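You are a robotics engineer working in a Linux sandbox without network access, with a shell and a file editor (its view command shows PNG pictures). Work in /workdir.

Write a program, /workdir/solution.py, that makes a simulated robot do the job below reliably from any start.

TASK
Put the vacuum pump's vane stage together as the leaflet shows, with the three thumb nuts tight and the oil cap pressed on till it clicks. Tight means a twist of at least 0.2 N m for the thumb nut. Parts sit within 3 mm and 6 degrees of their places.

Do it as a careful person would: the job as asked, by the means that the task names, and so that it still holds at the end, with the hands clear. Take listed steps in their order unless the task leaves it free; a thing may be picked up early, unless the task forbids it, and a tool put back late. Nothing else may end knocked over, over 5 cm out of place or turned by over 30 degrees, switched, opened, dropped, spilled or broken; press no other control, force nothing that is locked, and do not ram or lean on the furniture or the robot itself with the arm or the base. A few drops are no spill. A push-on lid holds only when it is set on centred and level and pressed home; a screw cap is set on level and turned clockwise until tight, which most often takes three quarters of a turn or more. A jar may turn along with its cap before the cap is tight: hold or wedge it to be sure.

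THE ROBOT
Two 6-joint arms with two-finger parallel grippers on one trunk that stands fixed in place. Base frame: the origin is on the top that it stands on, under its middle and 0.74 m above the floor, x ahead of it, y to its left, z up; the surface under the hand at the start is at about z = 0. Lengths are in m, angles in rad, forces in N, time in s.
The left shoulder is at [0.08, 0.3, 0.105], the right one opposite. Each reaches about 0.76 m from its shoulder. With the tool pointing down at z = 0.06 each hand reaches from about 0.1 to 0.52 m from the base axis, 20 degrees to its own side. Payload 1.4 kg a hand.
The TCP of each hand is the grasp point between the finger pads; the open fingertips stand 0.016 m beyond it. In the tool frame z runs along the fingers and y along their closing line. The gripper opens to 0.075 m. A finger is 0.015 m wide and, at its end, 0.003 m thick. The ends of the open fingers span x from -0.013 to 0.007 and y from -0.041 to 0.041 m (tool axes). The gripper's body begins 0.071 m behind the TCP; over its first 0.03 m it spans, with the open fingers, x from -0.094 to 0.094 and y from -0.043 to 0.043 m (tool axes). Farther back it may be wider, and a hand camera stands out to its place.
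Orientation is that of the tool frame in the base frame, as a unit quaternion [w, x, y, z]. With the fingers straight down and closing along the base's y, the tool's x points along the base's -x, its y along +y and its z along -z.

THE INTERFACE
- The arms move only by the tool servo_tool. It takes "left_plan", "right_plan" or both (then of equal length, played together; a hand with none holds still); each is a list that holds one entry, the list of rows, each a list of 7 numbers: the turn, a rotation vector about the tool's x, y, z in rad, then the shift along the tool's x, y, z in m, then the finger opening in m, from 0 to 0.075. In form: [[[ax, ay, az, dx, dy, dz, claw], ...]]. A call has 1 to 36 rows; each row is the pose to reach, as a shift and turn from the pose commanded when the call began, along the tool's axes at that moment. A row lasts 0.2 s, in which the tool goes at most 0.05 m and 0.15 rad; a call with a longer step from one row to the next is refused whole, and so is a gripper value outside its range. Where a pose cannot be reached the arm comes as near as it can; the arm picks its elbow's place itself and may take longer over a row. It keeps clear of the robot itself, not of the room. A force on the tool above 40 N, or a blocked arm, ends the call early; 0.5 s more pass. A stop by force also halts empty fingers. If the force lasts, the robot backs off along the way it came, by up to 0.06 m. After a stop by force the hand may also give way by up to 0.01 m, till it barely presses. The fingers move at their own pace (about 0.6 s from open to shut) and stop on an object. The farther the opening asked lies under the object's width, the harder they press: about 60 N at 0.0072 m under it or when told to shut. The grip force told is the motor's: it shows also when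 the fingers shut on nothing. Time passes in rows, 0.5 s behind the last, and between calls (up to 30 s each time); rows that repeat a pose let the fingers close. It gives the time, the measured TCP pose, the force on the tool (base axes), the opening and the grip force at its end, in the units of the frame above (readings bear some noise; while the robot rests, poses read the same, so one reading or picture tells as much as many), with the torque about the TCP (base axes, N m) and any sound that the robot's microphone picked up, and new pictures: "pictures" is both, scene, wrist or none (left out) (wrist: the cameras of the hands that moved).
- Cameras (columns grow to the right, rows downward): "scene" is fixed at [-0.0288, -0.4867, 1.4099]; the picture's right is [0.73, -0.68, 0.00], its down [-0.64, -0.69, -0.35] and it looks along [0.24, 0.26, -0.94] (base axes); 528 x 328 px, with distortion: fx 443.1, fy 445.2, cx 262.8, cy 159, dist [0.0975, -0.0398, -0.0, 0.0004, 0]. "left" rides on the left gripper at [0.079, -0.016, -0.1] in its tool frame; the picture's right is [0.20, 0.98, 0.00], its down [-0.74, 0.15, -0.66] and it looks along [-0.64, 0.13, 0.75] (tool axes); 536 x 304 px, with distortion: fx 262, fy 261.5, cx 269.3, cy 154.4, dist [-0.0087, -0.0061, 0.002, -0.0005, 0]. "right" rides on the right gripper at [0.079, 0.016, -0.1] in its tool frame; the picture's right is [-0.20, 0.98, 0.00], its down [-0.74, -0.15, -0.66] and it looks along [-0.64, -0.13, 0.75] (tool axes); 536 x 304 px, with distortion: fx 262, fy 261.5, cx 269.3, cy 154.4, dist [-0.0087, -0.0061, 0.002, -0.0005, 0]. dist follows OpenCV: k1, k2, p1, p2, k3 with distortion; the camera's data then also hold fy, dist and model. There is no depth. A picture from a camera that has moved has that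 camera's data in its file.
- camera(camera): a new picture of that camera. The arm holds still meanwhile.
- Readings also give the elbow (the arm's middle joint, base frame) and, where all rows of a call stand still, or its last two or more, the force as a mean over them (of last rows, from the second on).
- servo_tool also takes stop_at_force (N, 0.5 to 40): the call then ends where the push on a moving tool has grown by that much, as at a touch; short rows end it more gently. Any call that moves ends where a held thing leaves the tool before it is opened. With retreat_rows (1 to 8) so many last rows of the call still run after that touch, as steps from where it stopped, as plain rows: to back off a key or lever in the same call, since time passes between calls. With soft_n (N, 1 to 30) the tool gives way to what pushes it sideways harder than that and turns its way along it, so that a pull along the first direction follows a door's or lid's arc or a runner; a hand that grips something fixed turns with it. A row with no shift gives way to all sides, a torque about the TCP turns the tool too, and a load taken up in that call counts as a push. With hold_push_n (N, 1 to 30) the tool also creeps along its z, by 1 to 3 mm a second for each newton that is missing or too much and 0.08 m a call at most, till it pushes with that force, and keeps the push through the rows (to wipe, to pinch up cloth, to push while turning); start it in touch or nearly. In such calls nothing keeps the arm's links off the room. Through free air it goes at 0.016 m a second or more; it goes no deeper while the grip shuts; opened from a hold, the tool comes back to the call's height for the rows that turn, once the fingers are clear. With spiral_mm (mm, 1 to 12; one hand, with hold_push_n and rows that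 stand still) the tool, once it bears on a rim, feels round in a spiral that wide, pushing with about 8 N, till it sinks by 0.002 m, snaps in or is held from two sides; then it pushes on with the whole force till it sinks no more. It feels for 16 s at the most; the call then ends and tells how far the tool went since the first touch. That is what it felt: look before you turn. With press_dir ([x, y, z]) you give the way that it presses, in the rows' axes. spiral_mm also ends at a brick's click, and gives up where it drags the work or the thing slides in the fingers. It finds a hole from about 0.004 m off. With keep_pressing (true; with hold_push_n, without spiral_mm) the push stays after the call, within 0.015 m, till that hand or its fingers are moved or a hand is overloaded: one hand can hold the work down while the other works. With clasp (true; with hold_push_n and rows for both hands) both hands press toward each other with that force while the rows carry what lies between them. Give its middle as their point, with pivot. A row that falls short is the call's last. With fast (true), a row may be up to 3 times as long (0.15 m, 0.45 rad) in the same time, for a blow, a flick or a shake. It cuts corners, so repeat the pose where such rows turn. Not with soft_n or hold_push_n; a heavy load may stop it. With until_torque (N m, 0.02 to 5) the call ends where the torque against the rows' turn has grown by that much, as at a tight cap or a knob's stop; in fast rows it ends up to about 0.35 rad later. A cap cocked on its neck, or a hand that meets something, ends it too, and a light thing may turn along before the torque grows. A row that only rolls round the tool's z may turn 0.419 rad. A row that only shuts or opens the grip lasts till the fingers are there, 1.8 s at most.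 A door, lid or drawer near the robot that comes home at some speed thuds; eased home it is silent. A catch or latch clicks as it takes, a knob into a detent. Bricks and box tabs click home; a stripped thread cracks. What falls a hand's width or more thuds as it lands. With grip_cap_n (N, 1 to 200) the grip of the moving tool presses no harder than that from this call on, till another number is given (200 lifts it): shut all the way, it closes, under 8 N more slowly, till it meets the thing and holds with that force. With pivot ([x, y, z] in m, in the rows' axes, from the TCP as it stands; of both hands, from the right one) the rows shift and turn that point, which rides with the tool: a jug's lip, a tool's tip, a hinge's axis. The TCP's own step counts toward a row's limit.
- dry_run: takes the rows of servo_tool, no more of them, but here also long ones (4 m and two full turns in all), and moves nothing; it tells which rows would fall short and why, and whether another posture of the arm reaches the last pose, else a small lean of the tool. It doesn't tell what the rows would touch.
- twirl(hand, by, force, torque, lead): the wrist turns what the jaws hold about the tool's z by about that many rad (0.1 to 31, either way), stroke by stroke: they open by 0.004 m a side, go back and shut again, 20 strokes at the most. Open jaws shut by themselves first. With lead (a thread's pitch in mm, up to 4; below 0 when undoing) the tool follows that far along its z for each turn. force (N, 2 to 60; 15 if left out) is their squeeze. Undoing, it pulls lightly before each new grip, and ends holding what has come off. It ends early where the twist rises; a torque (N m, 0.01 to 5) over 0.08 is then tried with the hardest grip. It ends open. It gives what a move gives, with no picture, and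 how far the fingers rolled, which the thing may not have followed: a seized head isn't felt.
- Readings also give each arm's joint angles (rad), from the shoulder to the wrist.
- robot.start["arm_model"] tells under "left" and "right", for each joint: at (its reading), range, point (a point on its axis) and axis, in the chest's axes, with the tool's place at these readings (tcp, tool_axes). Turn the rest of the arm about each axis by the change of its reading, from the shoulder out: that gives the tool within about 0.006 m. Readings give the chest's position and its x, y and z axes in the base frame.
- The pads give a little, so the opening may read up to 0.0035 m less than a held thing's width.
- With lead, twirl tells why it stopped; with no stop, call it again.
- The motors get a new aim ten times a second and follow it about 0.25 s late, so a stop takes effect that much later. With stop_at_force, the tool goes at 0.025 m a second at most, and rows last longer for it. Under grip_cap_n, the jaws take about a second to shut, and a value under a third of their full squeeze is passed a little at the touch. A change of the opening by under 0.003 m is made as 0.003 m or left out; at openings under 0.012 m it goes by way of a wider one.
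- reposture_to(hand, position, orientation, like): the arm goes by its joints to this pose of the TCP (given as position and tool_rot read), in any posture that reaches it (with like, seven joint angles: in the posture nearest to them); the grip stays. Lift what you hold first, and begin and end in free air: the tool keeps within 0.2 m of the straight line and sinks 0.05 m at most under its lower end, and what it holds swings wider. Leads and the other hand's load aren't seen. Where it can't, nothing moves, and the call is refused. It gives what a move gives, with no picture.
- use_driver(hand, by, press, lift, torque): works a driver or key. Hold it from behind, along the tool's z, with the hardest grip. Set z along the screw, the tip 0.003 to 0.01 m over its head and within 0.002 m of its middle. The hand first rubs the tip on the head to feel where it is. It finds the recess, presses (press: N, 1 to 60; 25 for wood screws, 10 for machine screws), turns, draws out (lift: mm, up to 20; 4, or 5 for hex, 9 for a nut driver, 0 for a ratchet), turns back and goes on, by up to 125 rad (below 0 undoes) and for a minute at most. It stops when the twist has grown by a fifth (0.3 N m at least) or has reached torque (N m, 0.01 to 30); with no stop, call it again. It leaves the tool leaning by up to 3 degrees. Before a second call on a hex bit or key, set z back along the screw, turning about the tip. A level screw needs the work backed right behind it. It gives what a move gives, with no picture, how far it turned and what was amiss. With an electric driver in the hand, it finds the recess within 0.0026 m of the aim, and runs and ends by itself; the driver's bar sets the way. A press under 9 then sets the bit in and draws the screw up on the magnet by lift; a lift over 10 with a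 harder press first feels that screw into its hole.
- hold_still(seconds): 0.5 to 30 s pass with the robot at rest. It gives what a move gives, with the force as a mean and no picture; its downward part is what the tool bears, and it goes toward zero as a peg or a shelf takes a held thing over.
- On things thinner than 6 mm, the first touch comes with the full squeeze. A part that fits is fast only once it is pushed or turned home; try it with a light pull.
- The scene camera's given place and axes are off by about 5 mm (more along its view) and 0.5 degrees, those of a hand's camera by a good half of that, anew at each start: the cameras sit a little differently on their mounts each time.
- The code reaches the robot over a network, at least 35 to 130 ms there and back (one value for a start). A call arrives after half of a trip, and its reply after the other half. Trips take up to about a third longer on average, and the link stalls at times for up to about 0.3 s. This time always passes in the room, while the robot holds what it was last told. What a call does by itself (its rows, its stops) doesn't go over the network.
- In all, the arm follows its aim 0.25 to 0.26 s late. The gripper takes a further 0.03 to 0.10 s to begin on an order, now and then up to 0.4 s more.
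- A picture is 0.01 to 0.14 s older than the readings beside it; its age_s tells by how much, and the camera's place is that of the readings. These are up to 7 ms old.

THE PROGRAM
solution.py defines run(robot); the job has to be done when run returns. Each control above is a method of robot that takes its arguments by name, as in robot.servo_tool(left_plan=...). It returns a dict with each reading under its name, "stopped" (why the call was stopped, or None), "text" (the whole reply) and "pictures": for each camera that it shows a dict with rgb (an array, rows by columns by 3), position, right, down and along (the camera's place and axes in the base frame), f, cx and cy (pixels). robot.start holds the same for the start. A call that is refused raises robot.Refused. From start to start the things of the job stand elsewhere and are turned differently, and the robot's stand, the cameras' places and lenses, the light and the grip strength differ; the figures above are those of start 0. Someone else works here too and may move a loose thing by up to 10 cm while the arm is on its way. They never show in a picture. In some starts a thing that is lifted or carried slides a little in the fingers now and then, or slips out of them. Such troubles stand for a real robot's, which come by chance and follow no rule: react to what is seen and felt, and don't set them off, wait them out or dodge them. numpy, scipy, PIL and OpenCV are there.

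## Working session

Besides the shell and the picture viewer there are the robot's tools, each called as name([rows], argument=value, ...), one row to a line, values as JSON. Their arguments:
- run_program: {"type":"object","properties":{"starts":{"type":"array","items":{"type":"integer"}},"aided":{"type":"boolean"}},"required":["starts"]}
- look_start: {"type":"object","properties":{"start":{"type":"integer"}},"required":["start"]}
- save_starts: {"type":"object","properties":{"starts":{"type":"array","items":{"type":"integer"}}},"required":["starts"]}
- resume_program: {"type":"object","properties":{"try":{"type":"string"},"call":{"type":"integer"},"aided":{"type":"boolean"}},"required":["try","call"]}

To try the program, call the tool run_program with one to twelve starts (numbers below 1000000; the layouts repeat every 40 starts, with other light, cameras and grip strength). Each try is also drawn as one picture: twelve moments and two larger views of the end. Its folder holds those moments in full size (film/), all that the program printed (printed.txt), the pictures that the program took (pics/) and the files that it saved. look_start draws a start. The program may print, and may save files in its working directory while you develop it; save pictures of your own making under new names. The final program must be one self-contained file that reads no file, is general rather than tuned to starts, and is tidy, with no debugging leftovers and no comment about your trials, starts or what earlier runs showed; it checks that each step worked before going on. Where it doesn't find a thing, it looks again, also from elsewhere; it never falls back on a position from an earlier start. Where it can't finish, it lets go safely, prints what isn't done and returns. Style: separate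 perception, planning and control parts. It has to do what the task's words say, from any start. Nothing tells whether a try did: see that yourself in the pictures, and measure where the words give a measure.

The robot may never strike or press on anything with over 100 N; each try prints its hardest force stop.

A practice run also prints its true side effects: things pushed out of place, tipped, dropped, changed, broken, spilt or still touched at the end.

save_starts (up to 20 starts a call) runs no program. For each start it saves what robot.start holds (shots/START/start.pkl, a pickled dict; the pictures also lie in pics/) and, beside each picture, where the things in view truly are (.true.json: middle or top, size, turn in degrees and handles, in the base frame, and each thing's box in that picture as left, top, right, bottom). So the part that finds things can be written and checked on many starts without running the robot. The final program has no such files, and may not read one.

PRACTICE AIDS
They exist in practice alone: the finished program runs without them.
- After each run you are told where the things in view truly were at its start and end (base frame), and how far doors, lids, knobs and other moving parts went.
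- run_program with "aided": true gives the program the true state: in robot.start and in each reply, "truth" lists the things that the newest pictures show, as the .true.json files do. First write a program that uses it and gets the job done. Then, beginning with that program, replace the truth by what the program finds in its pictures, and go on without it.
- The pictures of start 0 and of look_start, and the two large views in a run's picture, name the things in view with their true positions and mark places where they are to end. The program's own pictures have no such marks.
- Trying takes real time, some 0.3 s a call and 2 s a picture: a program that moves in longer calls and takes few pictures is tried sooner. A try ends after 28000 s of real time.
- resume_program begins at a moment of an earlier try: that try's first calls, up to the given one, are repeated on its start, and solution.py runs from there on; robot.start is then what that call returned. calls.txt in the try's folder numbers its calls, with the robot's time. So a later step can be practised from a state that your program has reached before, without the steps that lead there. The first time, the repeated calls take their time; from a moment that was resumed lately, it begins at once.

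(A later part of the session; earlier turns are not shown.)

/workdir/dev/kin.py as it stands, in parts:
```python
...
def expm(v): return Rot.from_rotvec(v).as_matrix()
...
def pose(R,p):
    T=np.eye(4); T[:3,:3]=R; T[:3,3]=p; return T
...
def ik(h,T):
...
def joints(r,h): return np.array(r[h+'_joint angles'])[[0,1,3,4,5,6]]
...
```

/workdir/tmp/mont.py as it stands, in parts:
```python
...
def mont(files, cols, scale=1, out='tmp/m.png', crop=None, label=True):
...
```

View /workdir/tmp/a.png

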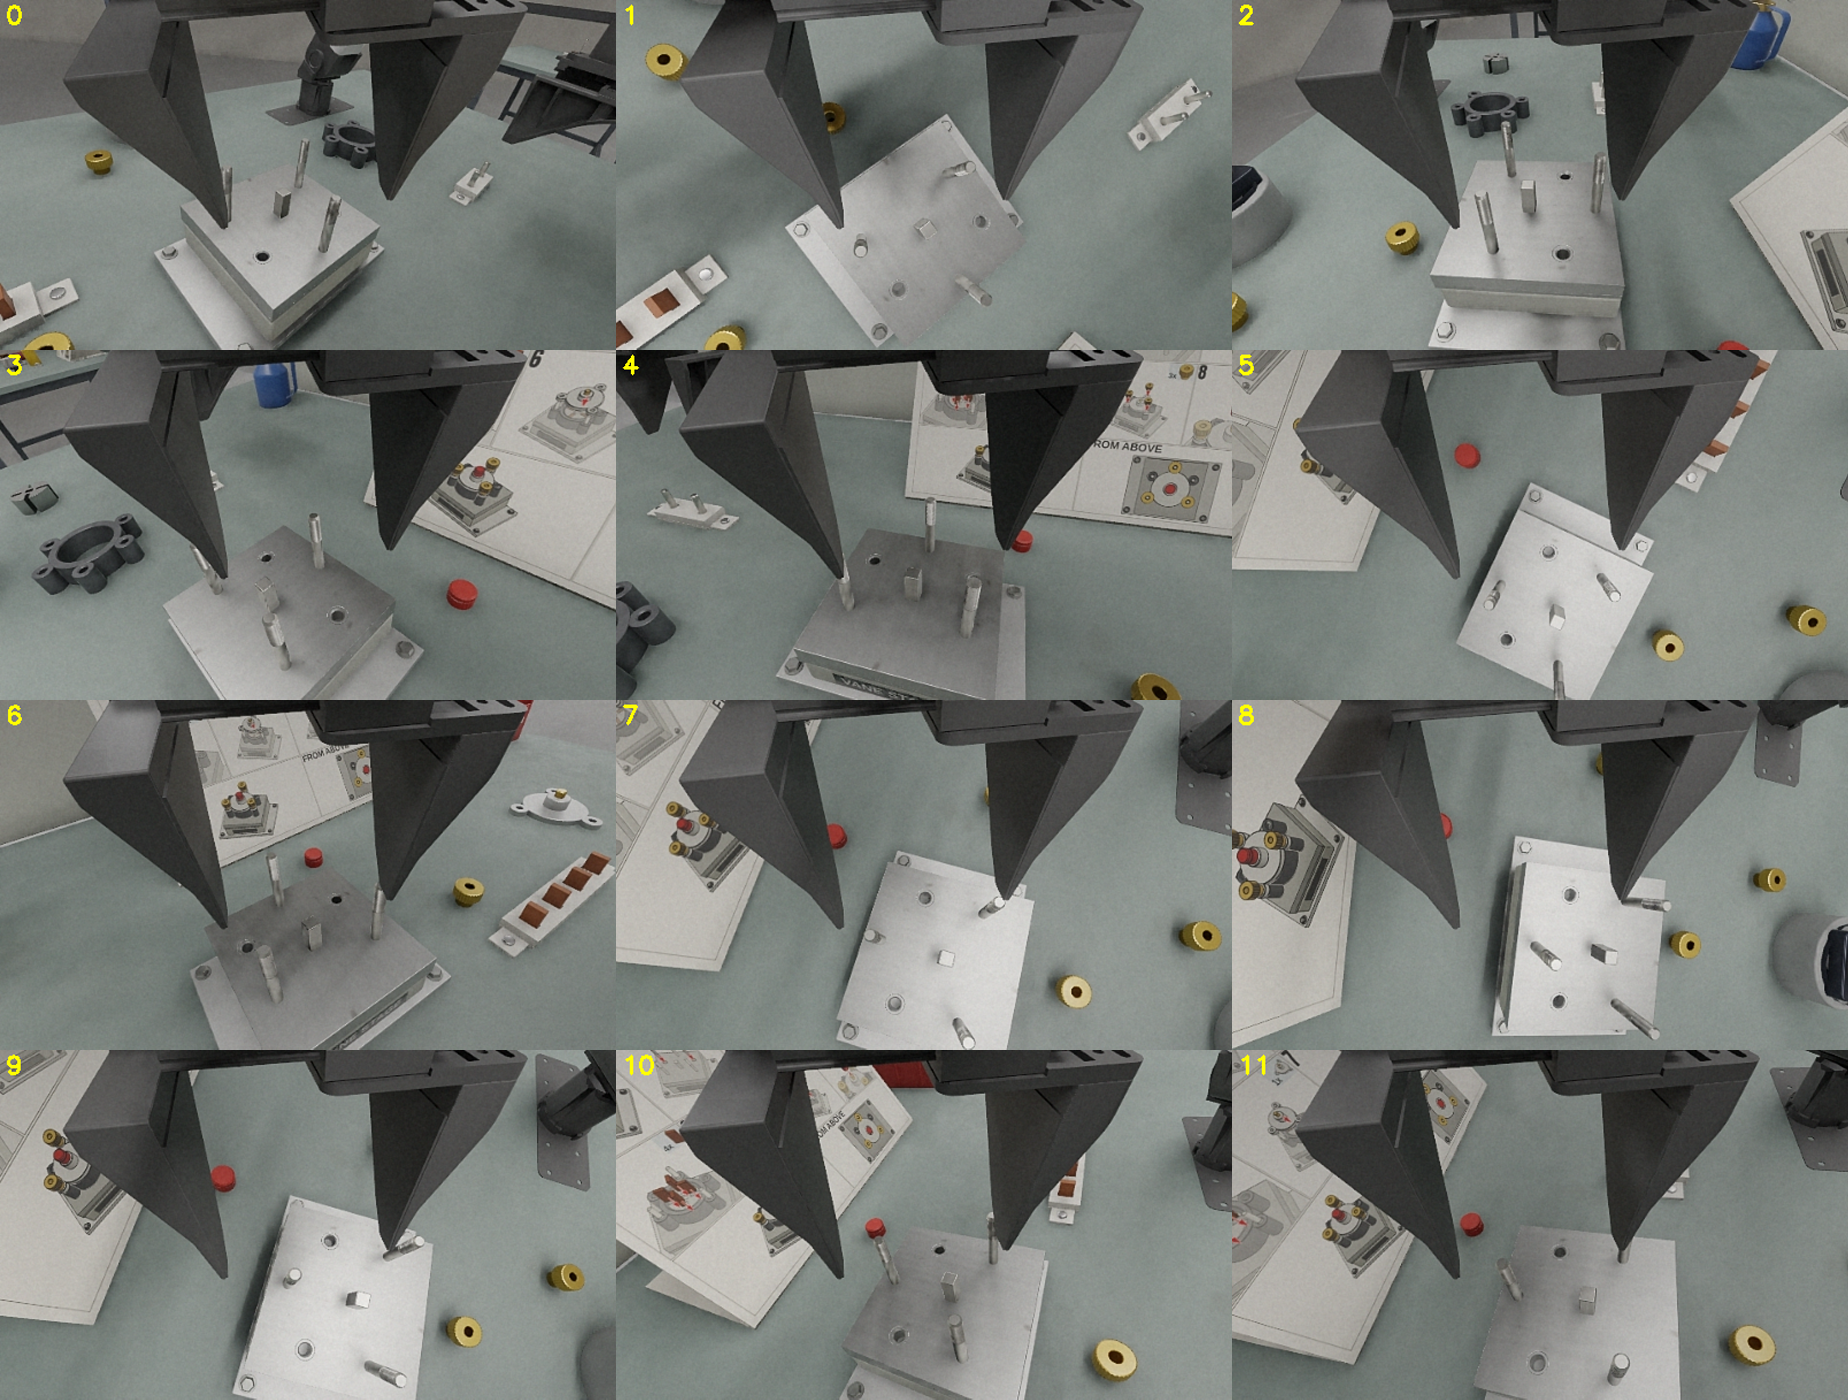

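View /workdir/tmp/b.png

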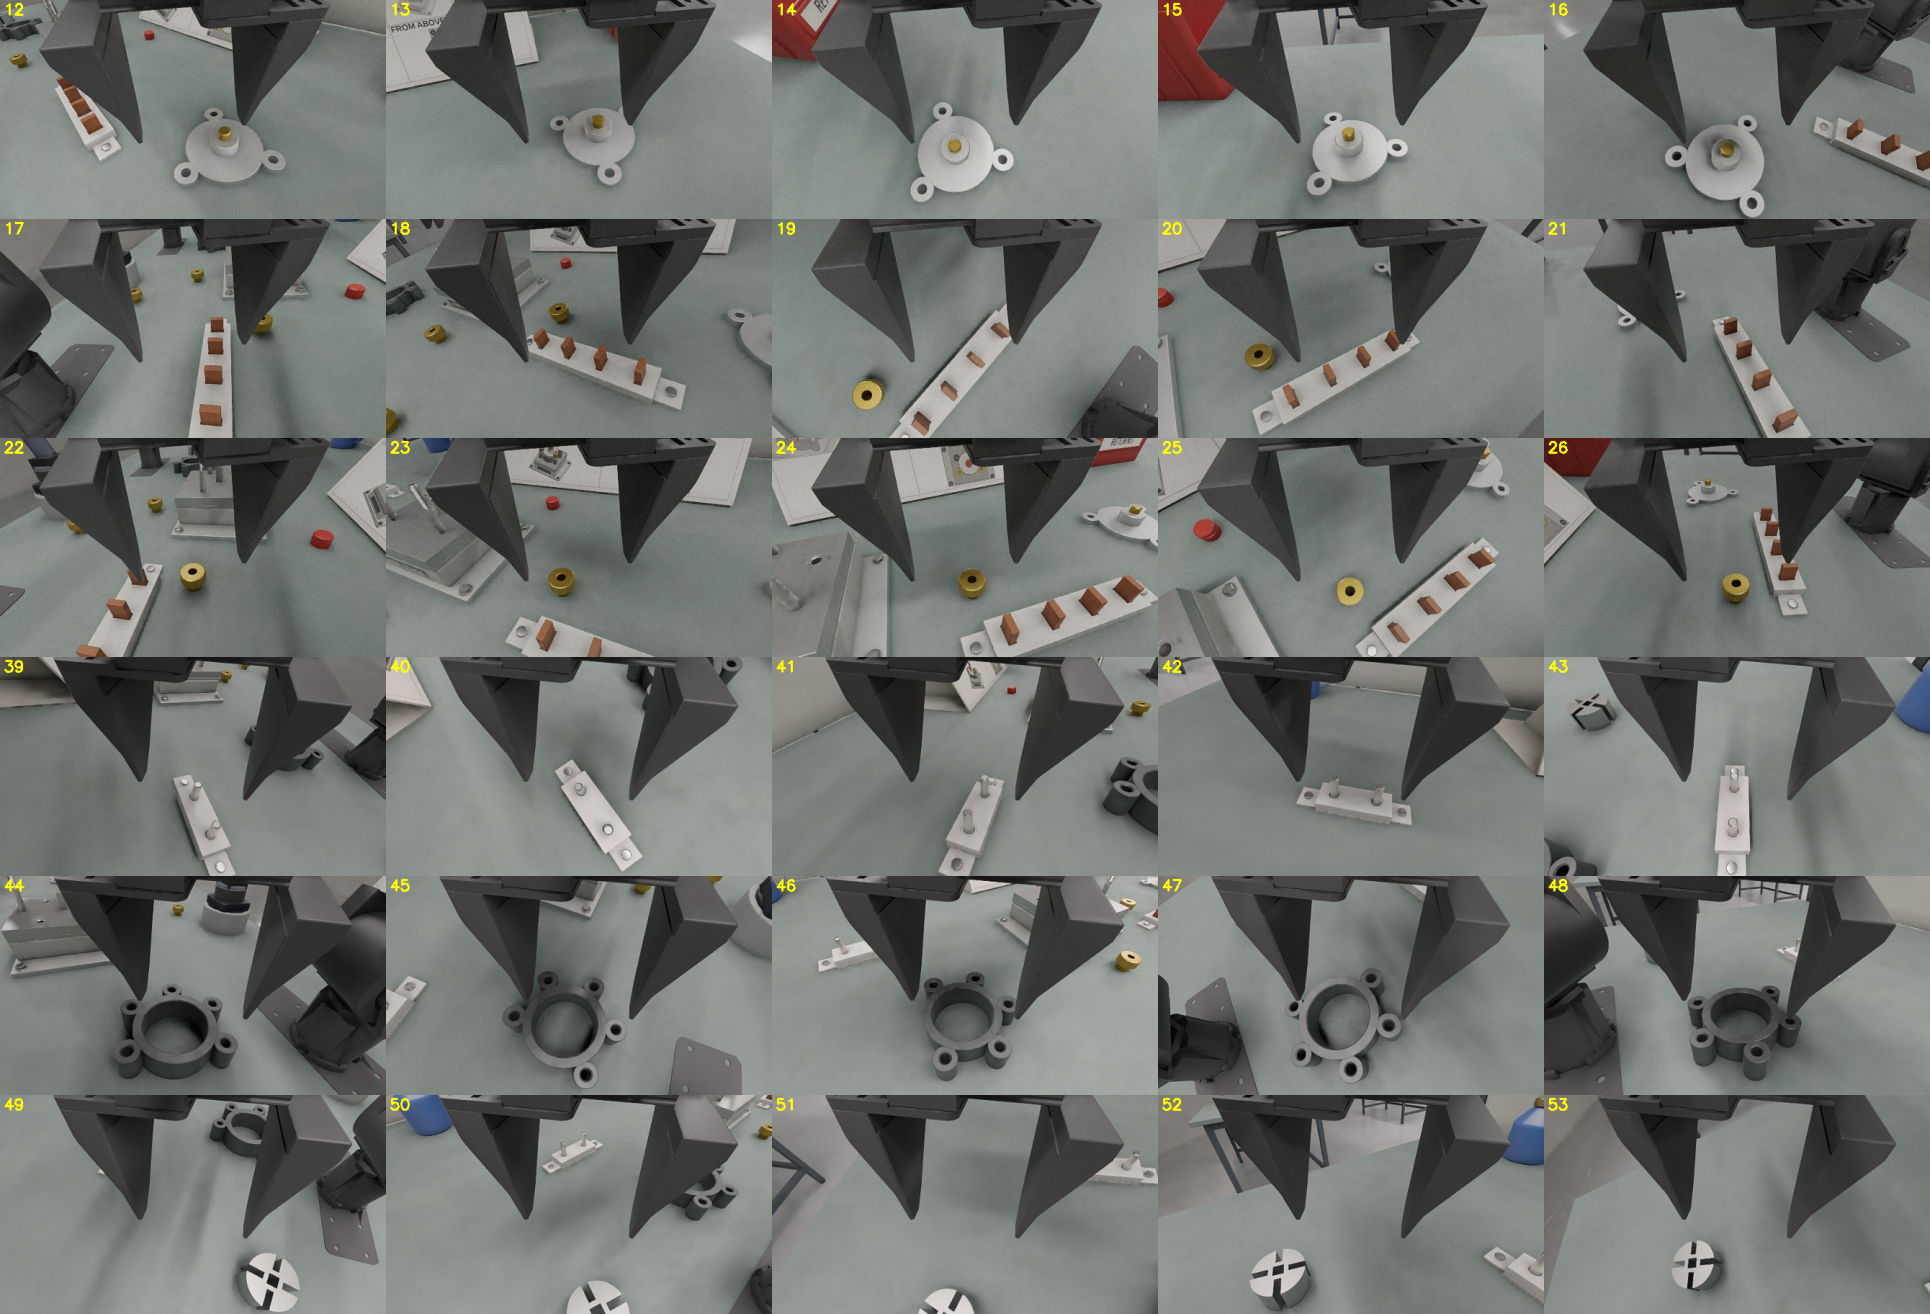

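```bash
cd /workdir; cat > dev/ld.py <<'E'
import sys; sys.path.insert(0,'/workdir/dev'); sys.path.insert(0,'/workdir/tmp')
from mo import *; from mont import *
def pics(run):
    return [dict(e['r']['pictures'][e['h']],h=e['h'],last=e['last'],cmd=e['cmd']) for e in pickle.load(open(f'/workdir/runs/{run}/log.pkl','rb')) if e['kind']=='pic']
def zoom(p,c,w,h,s):
    im=p['rgb'][:,:,::-1]
    M=np.array([[s,0,w/2-c[0]*s],[0,s,h/2-c[1]*s]],float)
    return cv2.warpAffine(im,M,(w,h),flags=cv2.INTER_LANCZOS4)
def proj(p,X):
    X=np.atleast_2d(X)-p['position']; x=X@p['right']/(X@p['along']); y=X@p['down']/(X@p['along'])
    return np.c_[p['f']*x+p['cx'],p['fy']*y+p['cy']]
E
python3 - <<'E'
import sys; sys.path.insert(0,'dev')
from ld import *
P=pics('006_start2')
def z(i,X,s,w=480,h=400,off=(0,0)):
    im=zoom(P[i],proj(P[i],X)[0]+off,w,h,s)[::-1,::-1].copy(); cv2.putText(im,str(i),(5,20),0,.7,(0,255,255),2); return im
ims=[z(i,[.31,-.408,.01],3) for i in (14,15)]+[z(i,[.207,.23,.015],2.7) for i in (45,44)]+[z(i,[.283,-.17,.01],6) for i in (22,26)]+[z(i,[.38,.31,.02],3.2) for i in (40,42)]+[z(i,[.23,-.24,.02],3.2) for i in (19,18)]
ims+=[zoom(P[52],[536-170,304-255],480,400,4.5)[::-1,::-1],zoom(P[3],[536-403,304-213],480,400,8)[::-1,::-1]]
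mont(ims,4,1,'tmp/a.png')
for i in range(49,54): print(ik('left',P[i]['cmd']['left'])-joints(P[i]['last'],'left'), P[i]['last']['text'].split('\n')[-4][:200])
E
```

```text
[-0.315  -0.1743  0.1795 -0.0508 -0.1238 -0.0081] right_elbow: [0.1518, -0.2989, 0.359]
[-0.3737 -0.1663  0.193  -0.0379 -0.1658 -0.0154] right_elbow: [0.1518, -0.2989, 0.359]
[-0.3353 -0.1114  0.1953 -0.0647 -0.1179 -0.0158] right_elbow: [0.1518, -0.2989, 0.359]
[-0.3758 -0.1586  0.1938 -0.0418 -0.1361  0.0004] right_elbow: [0.152, -0.3, 0.359]
[-0.3688 -0.0784  0.2224 -0.0826 -0.1365 -0.0674] right_elbow: [0.1522, -0.299, 0.3591]
```

View /workdir/tmp/a.png

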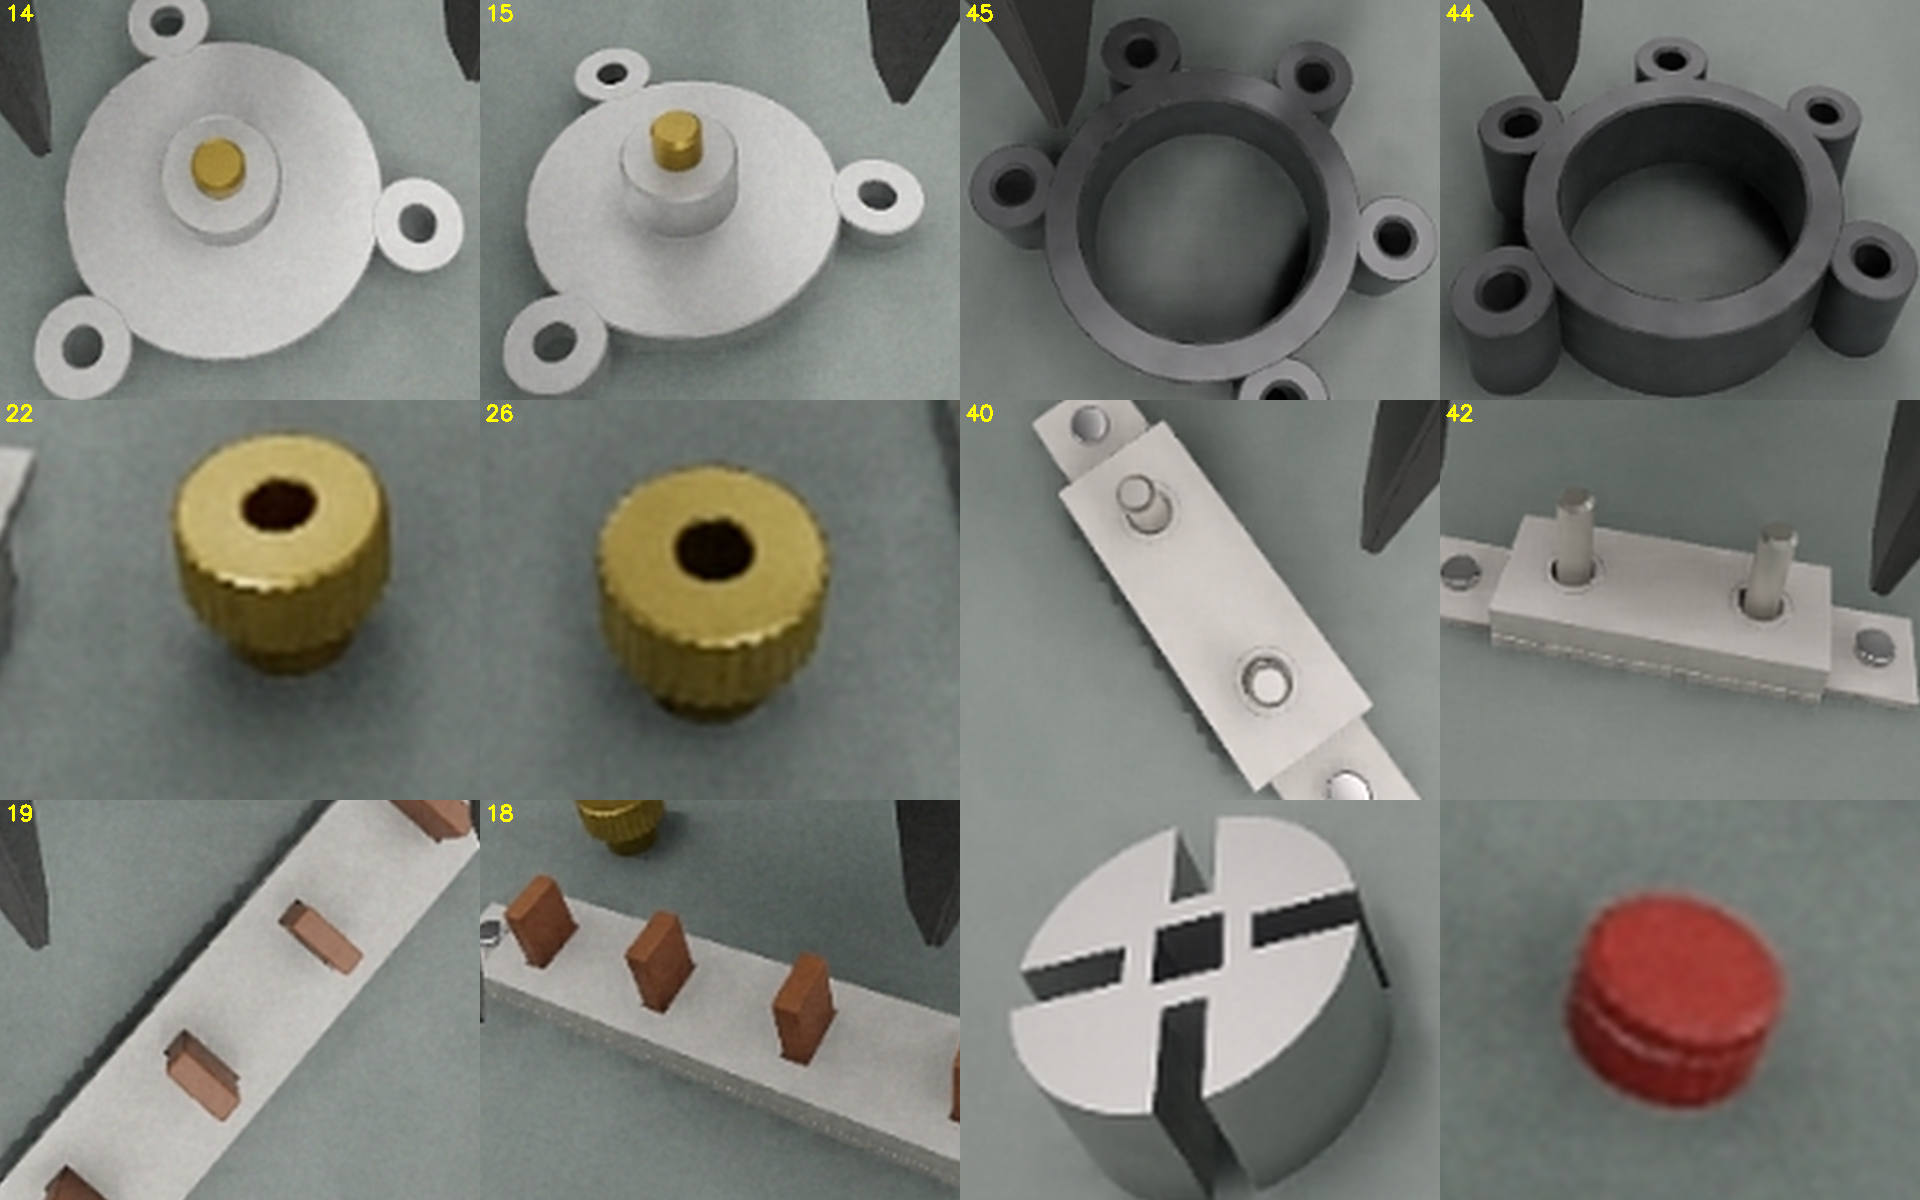

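```bash
cd /workdir; python3 - <<'E'
import sys; sys.path.insert(0,'dev')
from ld import *
L=pickle.load(open('runs/006_start2/log.pkl','rb'))
base=set(L[1]['r'].keys())
for i,e in enumerate(L):
    if e['kind']=='rows':
        h=e['h']; d=ik(h,e['cmd'][h])-joints(e['r'],h)
        ex=[f"{k}: {e['r'][k]}" for k in e['r'] if k not in base and 'joints allow' not in k]
        if ex or abs(d).max()>.05: print(i,h,d,ik(h,e['cmd'][h]),ex)
E
```

```text
2 right [ 0.0046 -0.0157  0.0132 -0.0195 -0.0224 -0.02  ] [ 0.6766  0.2893  1.3622  1.3385  1.2836 -1.961 ] ['left_mean force: [-0.16, -0.1, 0.22]', 'right_mean force: [1.92, 1.05, 1.12]']
5 right [-0.0039  0.0133  0.0264  0.0195  0.0204  0.0129] [ 1.3681  0.4273  1.4904  1.4055  2.2594 -1.2541] ['left_mean force: [0.03, 0.04, -0.17]', 'right_mean force: [-0.25, -0.24, 0.83]']
8 right [-0.0026 -0.0319 -0.0052 -0.029  -0.0188  0.0229] [ 0.7844  0.2541  1.4308  1.287   1.3932 -1.0801] ['left_mean force: [0.09, -0.41, 0.4]', 'right_mean force: [0.33, 0.68, -0.54]']
10 right [ 0.0026  0.0241 -0.0289  0.0201  0.0139  0.0188] [ 0.7916  0.3661  1.2901  1.3381  1.4819 -0.2392] ['left_mean force: [0.0, 0.16, 0.09]', 'right_mean force: [-1.73, -1.83, -1.26]']
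12 right [ 0.0084 -0.0247  0.0057 -0.0122  0.0169  0.018 ] [0.9704 0.3013 1.3447 1.3068 1.7129 0.472 ] ['left_mean force: [-0.01, -0.18, 0.18]', 'right_mean force: [2.07, 2.67, 1.21]']
15 right [-0.0067  0.0164  0.0077  0.0182 -0.0209  0.0155] [0.3043 0.3834 1.5507 1.3322 0.7891 1.1605] ['left_mean force: [0.04, -0.31, -0.02]', 'right_mean force: [-0.2, 0.31, 0.63]']
17 right [ 0.0001 -0.0191 -0.0279  0.0266  0.0217  0.015 ] [0.9551 0.3579 1.2431 1.4126 1.7377 1.286 ] ['left_mean force: [0.34, -0.35, -0.04]', 'right_mean force: [-0.16, -0.37, -1.06]']
19 right [-0.0101 -0.0293  0.0121 -0.0192 -0.0192  0.0158] [0.5209 0.2047 1.5691 1.1918 1.1358 1.6228] ['left_mean force: [-0.07, -0.11, -0.11]', 'right_mean force: [2.71, 1.33, 0.68]']
21 right [-0.0083  0.0154 -0.0148  0.0209 -0.0251  0.0126] [0.3247 0.4574 1.4692 1.2899 0.8339 1.6236] ['left_mean force: [0.18, 0.17, 0.05]', 'right_mean force: [-2.86, -0.8, -1.0]']
23 right [ 0.0058  0.0265 -0.0315  0.0293  0.0239  0.0193] [0.5348 0.4955 1.2405 1.4293 1.1719 1.6493] ['left_mean force: [-0.03, -0.17, 0.35]', 'right_mean force: [-2.89, -1.41, -0.96]']
25 right [ 0.0038 -0.0291  0.0215 -0.0244  0.0237  0.0147] [0.9498 0.3249 1.2795 1.3666 1.7657 1.8757] ['left_mean force: [0.06, -0.22, -0.21]', 'right_mean force: [2.08, 1.89, 1.27]']
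27 right [ 0.0018 -0.0329  0.0167 -0.0216 -0.0179  0.0227] [0.7748 0.2291 1.4737 1.2084 1.5511 1.8967] ['left_mean force: [-0.23, -0.17, -0.04]', 'right_mean force: [2.03, 1.91, 0.71]']
30 right [-0.005   0.0193  0.0188  0.0155  0.0018 -0.023 ] [0.     0.2763 1.4898 1.3755 1.5708 0.    ] ['left_mean force: [0.16, -0.3, 0.05]', 'right_mean force: [-0.12, 0.06, 0.23]']
31 right [-0.012  -0.0184  0.0154 -0.0257 -0.0188 -0.0224] [-0.372  -0.0584  2.0664  1.1103  1.4312 -1.4854] ['left_mean force: [-0.25, -0.61, 0.03]', 'right_mean force: [1.88, -0.22, 0.14]']
33 right [ 0.0021  0.0179 -0.0244 -0.0248  0.0173  0.0167] [-0.3539  0.0149  1.9896  1.0332  1.5133 -0.3773] ['left_mean force: [0.08, -0.18, -0.18]', 'right_mean force: [-1.96, 0.28, -0.76]']
35 right [-0.0069  0.0197 -0.022   0.0239 -0.015   0.02  ] [-0.6559  0.3337  1.704   1.3019  1.369   0.556 ] ['left_mean force: [0.02, -0.09, 0.46]', 'right_mean force: [-1.41, 1.73, -0.84]']
37 right [ 0.0101 -0.0172  0.01   -0.0179  0.0201  0.0153] [-0.3669 -0.0452  2.049   0.9791  1.7221  0.9383] ['left_mean force: [-0.18, 0.27, -0.1]', 'right_mean force: [1.63, -0.95, 0.56]']
39 right [-0.0094  0.0172 -0.0194  0.0256 -0.0182  0.0172] [-0.6374  0.0172  2.0196  1.1726  1.4428  1.8412] ['left_mean force: [-0.01, -0.18, 0.07]', 'right_mean force: [-1.23, 1.34, -0.79]']
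41 right [ 0.007   0.0233 -0.0282  0.0225  0.0178 -0.017 ] [ 0.      0.2763  1.4898  1.3755  1.5708 -0.    ] ['left_mean force: [-0.24, 0.05, 0.31]', 'right_mean force: [-2.91, -0.33, -1.62]']
42 right [ 0.0105 -0.0175  0.0115 -0.0175 -0.0153 -0.017 ] [ 0.2705 -0.3705  2.2895  1.2845  1.3527 -1.729 ] ['left_mean force: [0.2, 0.26, -0.03]', 'right_mean force: [1.7, -0.05, 0.87]']
44 right [-0.0146  0.0098 -0.0186 -0.0255 -0.0196  0.0133] [ 0.1704 -0.3232  2.2594  1.1385  1.3414 -0.5607] ['left_mean force: [-0.39, -0.14, 0.12]', 'right_mean force: [-1.36, 0.35, -0.63]']
47 right [-0.011   0.0229 -0.0213  0.0265 -0.0181  0.0136] [-0.179   0.3809  1.8877  1.4595  1.2489  0.3886] ['left_mean force: [0.17, 0.04, 0.11]', 'right_mean force: [-2.01, 0.63, -0.24]']
49 right [ 0.0101 -0.0111  0.0098 -0.0203  0.0181  0.0121] [ 0.2051 -0.1001  2.1238  1.2157  1.5561  0.4991] ['left_mean force: [-0.19, 0.0, -0.05]', 'right_mean force: [1.63, -0.28, 0.59]']
51 right [ 0.004  -0.0148  0.0131  0.0043  0.0166  0.0166] [ 0.226  -0.2928  2.2471  1.2433  1.6726  1.9576] ['left_mean force: [-0.06, -0.64, -0.44]', 'right_mean force: [1.65, -0.28, 0.64]']
53 right [-0.014   0.0233 -0.0232  0.0155 -0.0192 -0.024 ] [0.     0.2763 1.4898 1.3755 1.5708 0.    ] ['left_mean force: [-0.13, -0.05, 0.07]', 'right_mean force: [-2.48, 0.05, -1.48]']
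54 right [ 0.0109 -0.0241  0.0152 -0.0227 -0.0186 -0.0183] [ 0.4669 -0.0451  2.0482  1.1203  1.3534 -1.5753] ['left_mean force: [0.2, -0.16, 0.21]', 'right_mean force: [2.3, 0.37, 0.52]']
56 right [ 0.009  -0.0256  0.0206 -0.0256  0.018   0.0217] [ 0.473  -0.0866  2.0926  0.9784  1.556  -0.1323] ['left_mean force: [0.2, 0.19, 0.16]', 'right_mean force: [2.14, 0.51, 0.65]']
58 right [ 0.008   0.0101 -0.0152  0.0173  0.0181  0.0191] [ 0.549  -0.0249  2.0318  1.0223  1.6551  0.5971] ['left_mean force: [-0.26, -0.15, -0.26]', 'right_mean force: [-1.38, -1.42, -0.93]']
60 right [-0.0079  0.0212 -0.0216  0.0256 -0.0197  0.0145] [0.2191 0.3542 1.7234 1.3376 1.3193 0.6115] ['left_mean force: [0.04, -0.29, 0.06]', 'right_mean force: [-2.4, -0.39, -0.57]']
62 right [ 0.0144 -0.0253  0.0119 -0.0231  0.0296  0.0506] [0.3704 0.1827 1.8079 1.2699 1.5216 1.2686] []
63 right [ 0.0066 -0.0218  0.0155 -0.0208  0.0149  0.0168] [0.5216 0.0112 1.9925 1.2022 1.7239 1.9258] ['left_mean force: [-0.05, 0.08, -0.1]', 'right_mean force: [1.81, 0.66, 0.48]']
65 right [-0.01    0.0113 -0.0182  0.0245 -0.0192 -0.024 ] [0.     0.2763 1.4898 1.3755 1.5708 0.    ] ['left_mean force: [-0.14, 0.18, 0.36]', 'right_mean force: [-2.66, -0.07, -1.32]']
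68 left [ 0.0018  0.0163  0.0092  0.0087  0.0168 -0.0196] [ 0.9688  0.4093  1.2602  1.4087  1.6578 -1.9426] ['left_mean force: [-0.79, 1.35, -1.06]', 'right_mean force: [-2.3, 0.48, -1.08]']
70 left [-0.0095 -0.0268  0.0259 -0.0298 -0.0238 -0.0005] [ 0.7585  0.1532  1.5619  1.2672  1.3982 -1.9275] ['left_mean force: [1.41, -1.11, 0.9]', 'right_mean force: [-2.04, 0.38, -1.13]']
72 left [ 0.0025 -0.0111  0.0107 -0.0214  0.0205  0.0172] [ 1.1435  0.1759  1.5917  1.1656  1.9455 -1.5278] ['left_mean force: [1.06, -1.78, 1.03]', 'right_mean force: [-2.46, 0.02, -1.07]']
74 left [ 0.0067  0.0199 -0.0225  0.0271  0.0186  0.0163] [ 1.3747  0.4109  1.4785  1.3711  2.2966 -1.4337] ['left_mean force: [0.08, 2.76, -1.02]', 'right_mean force: [-1.83, 0.22, -1.01]']
76 left [-0.0068 -0.0135 -0.0176  0.017  -0.0205  0.0162] [ 0.8832  0.3615  1.2534  1.434   1.5395 -1.0888] ['left_mean force: [-0.76, 0.46, -1.28]', 'right_mean force: [-2.18, 0.38, -1.13]']
78 left [ 0.0042  0.0168 -0.0226  0.0291  0.0247  0.0182] [ 1.0552  0.4848  1.1534  1.4711  1.8117 -0.6028] ['left_mean force: [-1.61, 2.53, -1.65]', 'right_mean force: [-1.93, 0.37, -1.02]']
80 left [-0.0083 -0.0276  0.0139 -0.0194 -0.0203  0.0106] [ 0.8697  0.1974  1.4779  1.2476  1.4877 -0.5494] ['left_mean force: [1.48, -1.46, 1.31]', 'right_mean force: [-2.08, -0.03, -1.13]']
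82 left [ 0.0056  0.0139 -0.0104  0.0144  0.02    0.0145] [ 0.9566  0.3559  1.2676  1.3674  1.617  -0.0305] ['left_mean force: [-1.21, 2.38, -1.77]', 'right_mean force: [-2.02, 0.11, -1.23]']
84 left [-0.0078 -0.0353  0.0241 -0.0304  0.0026  0.018 ] [0.8402 0.2627 1.4291 1.2546 1.5996 0.92  ] ['left_mean force: [1.61, -2.12, 1.45]', 'right_mean force: [-1.97, 0.12, -0.88]']
86 left [-0.0051  0.018  -0.0125  0.0152 -0.0221  0.0201] [0.6619 0.374  1.3455 1.3552 1.3589 1.6201] ['left_mean force: [-2.1, 1.59, -1.27]', 'right_mean force: [-2.18, 0.33, -0.59]']
88 left [-0.0069  0.024  -0.0218  0.0224 -0.0242  0.0174] [0.5641 0.403  1.2962 1.4534 1.1818 1.8644] ['left_mean force: [-2.49, 1.53, -1.2]', 'right_mean force: [-1.81, 0.04, -0.77]']
90 left [ 0.0025  0.0028 -0.0229  0.0051  0.0243  0.0128] [0.9225 0.3848 1.2001 1.4381 1.7293 1.9448] ['left_mean force: [-0.8, 1.31, -1.53]', 'right_mean force: [-1.75, 0.28, -0.6]']
92 left [-0.009  -0.0307  0.0258 -0.0295 -0.0212 -0.028 ] [ 0.      0.2763  1.4898  1.3755  1.5708 -0.    ] ['left_mean force: [2.84, 0.09, 0.91]', 'right_mean force: [-1.53, 0.12, -0.84]']
93 left [ 0.0095  0.0117  0.0175 -0.0227  0.0034 -0.0167] [ 0.1025  0.3207  1.6175  1.3313  1.5964 -1.9767] ['left_mean force: [0.53, 0.52, 0.95]', 'right_mean force: [-1.69, 0.26, -0.65]']
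95 left [ 0.0083 -0.0233  0.0188 -0.0269  0.0185 -0.0029] [ 0.3593 -0.1823  2.3228  0.6801  1.9545 -1.9579] ['left_mean force: [1.87, -0.27, 0.18]', 'right_mean force: [-1.8, 0.56, -0.65]']
98 left [-0.0057  0.0217 -0.0257  0.0227 -0.0207  0.0165] [-0.0617  0.0937  1.8963  0.9917  1.3823 -1.3155] ['left_mean force: [-2.53, -0.66, -0.89]', 'right_mean force: [-1.43, 0.07, -0.45]']
100 left [-0.0086  0.0051 -0.0042 -0.025   0.0192  0.0175] [-0.0956  0.0771  1.9118  0.931   1.5322 -0.0035] ['left_mean force: [-0.33, -0.49, -0.19]', 'right_mean force: [-1.66, 0.23, -0.31]']
102 left [-0.0071  0.0181 -0.0197  0.0226 -0.0193  0.019 ] [-0.2181  0.2411  1.7503  1.1396  1.4767  1.288 ] ['left_mean force: [-2.1, -0.75, -0.73]', 'right_mean force: [-1.34, 0.21, -0.74]']
104 left [ 0.007   0.0123 -0.0062  0.0155  0.0188 -0.017 ] [0.     0.2763 1.4898 1.3755 1.5708 0.    ] ['left_mean force: [-2.51, 0.0, -1.31]', 'right_mean force: [-1.12, 0.28, -0.51]']
105 left [-0.006  -0.0088  0.0175 -0.0229 -0.0186 -0.0311] [ 0.401  -0.4438  2.3335  1.3091  1.3774 -1.7551] ['left_mean force: [1.7, 0.1, 0.8]', 'right_mean force: [-1.35, 0.11, -0.62]']
107 left [ 0.0094  0.0149 -0.0183 -0.0188  0.0191  0.0228] [ 0.7354 -0.0511  2.1267  1.2852  1.6461 -0.5772] ['left_mean force: [-1.25, 1.51, -0.72]', 'right_mean force: [-1.05, 0.16, -0.33]']
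109 left [-0.1482 -0.1678  0.0996 -0.0853 -0.0794  0.2166] [ 0.2868 -0.5448  2.3896  1.0927  1.4616  0.0416] ["left hand out of reach, approached as far as the arm can: row 7 (row 7: the arm would meet the robot's body; short by 0.002 m and 0.105 rad)"]
111 left [-0.246  -0.1269  0.1268 -0.0579 -0.1664  0.0558] [-0.208  -0.0329  2.2058  1.2631  1.2436  1.0118] ['left_mean force: [-2.03, -0.09, -0.44]', 'right_mean force: [-0.63, 0.39, -0.42]']
113 left [-0.1833 -0.1592  0.1098 -0.0792 -0.0727  0.1593] [ 0.1447 -0.3022  2.2498  1.2348  1.5103  1.3933] []
114 left [-0.0906 -0.1245  0.0668 -0.0364 -0.0221  0.2529] [ 0.4974 -0.5715  2.3938  1.2066  1.7769  1.7749] ['left_mean force: [0.98, 0.11, 1.0]', 'right_mean force: [-1.02, 0.05, -0.21]']
116 left [-0.271  -0.1477  0.1438 -0.0665 -0.1312  0.035 ] [0.     0.2763 1.4898 1.3755 1.5708 0.    ] ['left_mean force: [-2.49, 0.58, -1.43]', 'right_mean force: [-0.86, -0.08, -0.35]']
117 left [-0.315  -0.1743  0.1795 -0.0508 -0.1238 -0.0081] [-0.603  -0.2913  2.2895  1.1532  1.6682 -1.7661] ['left_mean force: [1.74, -0.11, 0.26]', 'right_mean force: [-0.61, 0.12, 0.06]']
119 left [-0.3737 -0.1663  0.193  -0.0379 -0.1658 -0.0154] [-0.8657 -0.4283  2.328   1.1731  1.4292 -1.3214] ['left_mean force: [1.43, 0.25, 0.96]', 'right_mean force: [-1.0, 0.11, -0.37]']
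121 left [-0.3353 -0.1114  0.1953 -0.0647 -0.1179 -0.0158] [-0.8013 -0.0084  2.0493  1.2233  1.6571 -0.3108] ['left_mean force: [-2.06, -0.51, -1.05]', 'right_mean force: [-0.72, -0.12, -0.24]']
123 left [-0.3758 -0.1586  0.1938 -0.0418 -0.1361  0.0004] [-0.8908 -0.3996  2.3078  1.0312  1.6319  0.4214] ['left_mean force: [1.29, 0.57, 1.54]', 'right_mean force: [-1.04, 0.02, -0.1]']
125 left [-0.3688 -0.0784  0.2224 -0.0826 -0.1365 -0.0674] [-1.0358  0.2406  1.8434  1.4234  1.5825  0.5186] ['left_mean force: [-1.39, -1.39, -1.1]', 'right_mean force: [-0.96, 0.21, -0.4]']
127 left [-0.269  -0.1457  0.1458 -0.1085 -0.1242  0.031 ] [0.     0.2763 1.4898 1.3755 1.5708 0.    ] ['left_mean force: [-2.52, 0.51, -0.79]', 'right_mean force: [-0.85, -0.03, -0.29]']
```

```bash
cd /workdir; cat > tmp/ba0.py <<'E'
import sys; sys.path.insert(0,'dev')
from ld import *
from scipy.optimize import least_squares
P=pics('006_start2')
obs={0:dict(mm=(181,207),pm=(272,307),pp=(378,228),H2=(262,257),S1=(303,141),S0=(334,200),S2=(229,168),sh=(282,193),fmm=(155,258)),
2:dict(mp=(1477,161),mm=(1431,273),pm=(1622,285),H1=(1565,177),H2=(1562,254),S1=(1507,123),S0=(1600,155),S2=(1482,195),sh=(1528,183)),
4:dict(pp=(864,528),pm=(1003,551),mm=(987,684),mp=(795,647),H1=(875,560),sh=(914,570),S0=(931,499),S2=(974,578),fmp=(777,673),fpm=(1025,584)),
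6:dict(mm=(423,958),pp=(205,935),H2=(336,899),H1=(247,946),S0=(273,855),S1=(264,950),sh=(311,920),fmm=(451,975)),
7:dict(pm=(893,860),mm=(1033,900),pp=(838,1015),H2=(925,898),H1=(895,1003),S2=(998,903),S0=(870,935),S1=(968,1042),sh=(946,959),fpm=(895,851)),
9:dict(pm=(289,1196),mm=(432,1243),pp=(238,1375),H2=(329,1241),H1=(305,1349),S2=(420,1241),S0=(293,1278),S1=(400,1380),sh=(362,1301))}
names=sorted({k for o in obs.values() for k in o}-{'fmp'}); ids=list(obs)
def cam(p): return pose(np.c_[p['right'],p['down'],p['along']],p['position'])
def f(x):
    r=[]
    for n,i in enumerate(ids):
        d=x[6*n:6*n+6]; T=cam(P[i]); R=expm(d[:3])@T[:3,:3]; c=T[:3,3]+d[3:]
        r+=list(d[:3]/.05)+list(d[3:]/.008)
        for k,uv in obs[i].items():
            if k not in names: continue
            X=x[6*len(ids)+3*names.index(k):][:3]; Y=R.T@(X-c)
            u=535-((uv[0]-616*(i%3)+.5)/1.15-.5); v=303-((uv[1]-350*(i//3)+.5)/1.15-.5)
            r+=[262*Y[0]/Y[2]+269.3-u,261.5*Y[1]/Y[2]+154.4-v]
    return np.array(r)
x=least_squares(f,np.r_[np.zeros(6*len(ids)),np.tile([.32,0,.04],len(names))],loss='soft_l1').x
print(np.c_[np.degrees(x[:36].reshape(-1,6)[:,:3]),x[:36].reshape(-1,6)[:,3:]*1000].round(1)); print(abs(f(x)).max())
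for n,X in zip(names,x[36:].reshape(-1,3)): print(n,(X*1000).round(1))
# joint stiffness
L=pickle.load(open('runs/006_start2/log.pkl','rb'))[:105]+pickle.load(open('runs/005_start2/log.pkl','rb'))
D=[];Tq=[]
for e in L:
    if e['kind']=='rows':
        h=e['h']; q=joints(e['r'],h); J=fk(h,q,True)[1]; D.append(ik(h,e['cmd'][h])-q); Tq.append(J.T@np.r_[e['r'][h+'_ft_force'],e['r'][h+'_ft_torque']])
D=np.array(D);Tq=np.array(Tq)
for j in range(6): 
    c=np.polyfit(D[:,j],Tq[:,j],1); print(j,c,np.std(Tq[:,j]-np.polyval(c,D[:,j])))
E
python3 tmp/ba0.py
```

```text
[[-0.8 -0.8 -1.3 -0.8 -1.8  3.6]
 [-1.2 -0.7  0.2 -0.5  4.5 -1.7]
 [-1.2  0.7  0.  -3.7  2.7  2. ]
 [ 1.   0.3  1.8 -1.6 -3.5  0.1]
 [ 0.7 -0.7  1.1  0.7  1.2 -1.1]
 [ 2.1  0.5 -0.3  7.5 -2.9 -2.7]]
5.872063513623289
H1 [327.   48.9  46.8]
H2 [330.2 -31.6  48.1]
S0 [349.9   8.7 101.4]
S1 [278.9  44.8  99.2]
S2 [283.  -34.4 100.3]
fmm [248.5 -84.1   0. ]
fpm [382.3 -80.7  -2.6]
mm [250.5 -54.8  47.4]
mp [241.6  69.5  40.6]
pm [366.4 -52.5  52.4]
pp [363.7  76.1  42.3]
sh [301.9   6.8  73.6]
0 [-11.6566  -0.0091] 0.1890445650971859
1 [ 3.8508 -0.0172] 0.2015329157673242
2 [-30.4752  -0.0469] 0.25769073284018973
3 [ 4.1314 -0.1069] 0.2968631808493801
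4 [-1.1011  0.0158] 0.09502975088256323
5 [-1.1178  0.0001] 0.04815696326065041
```

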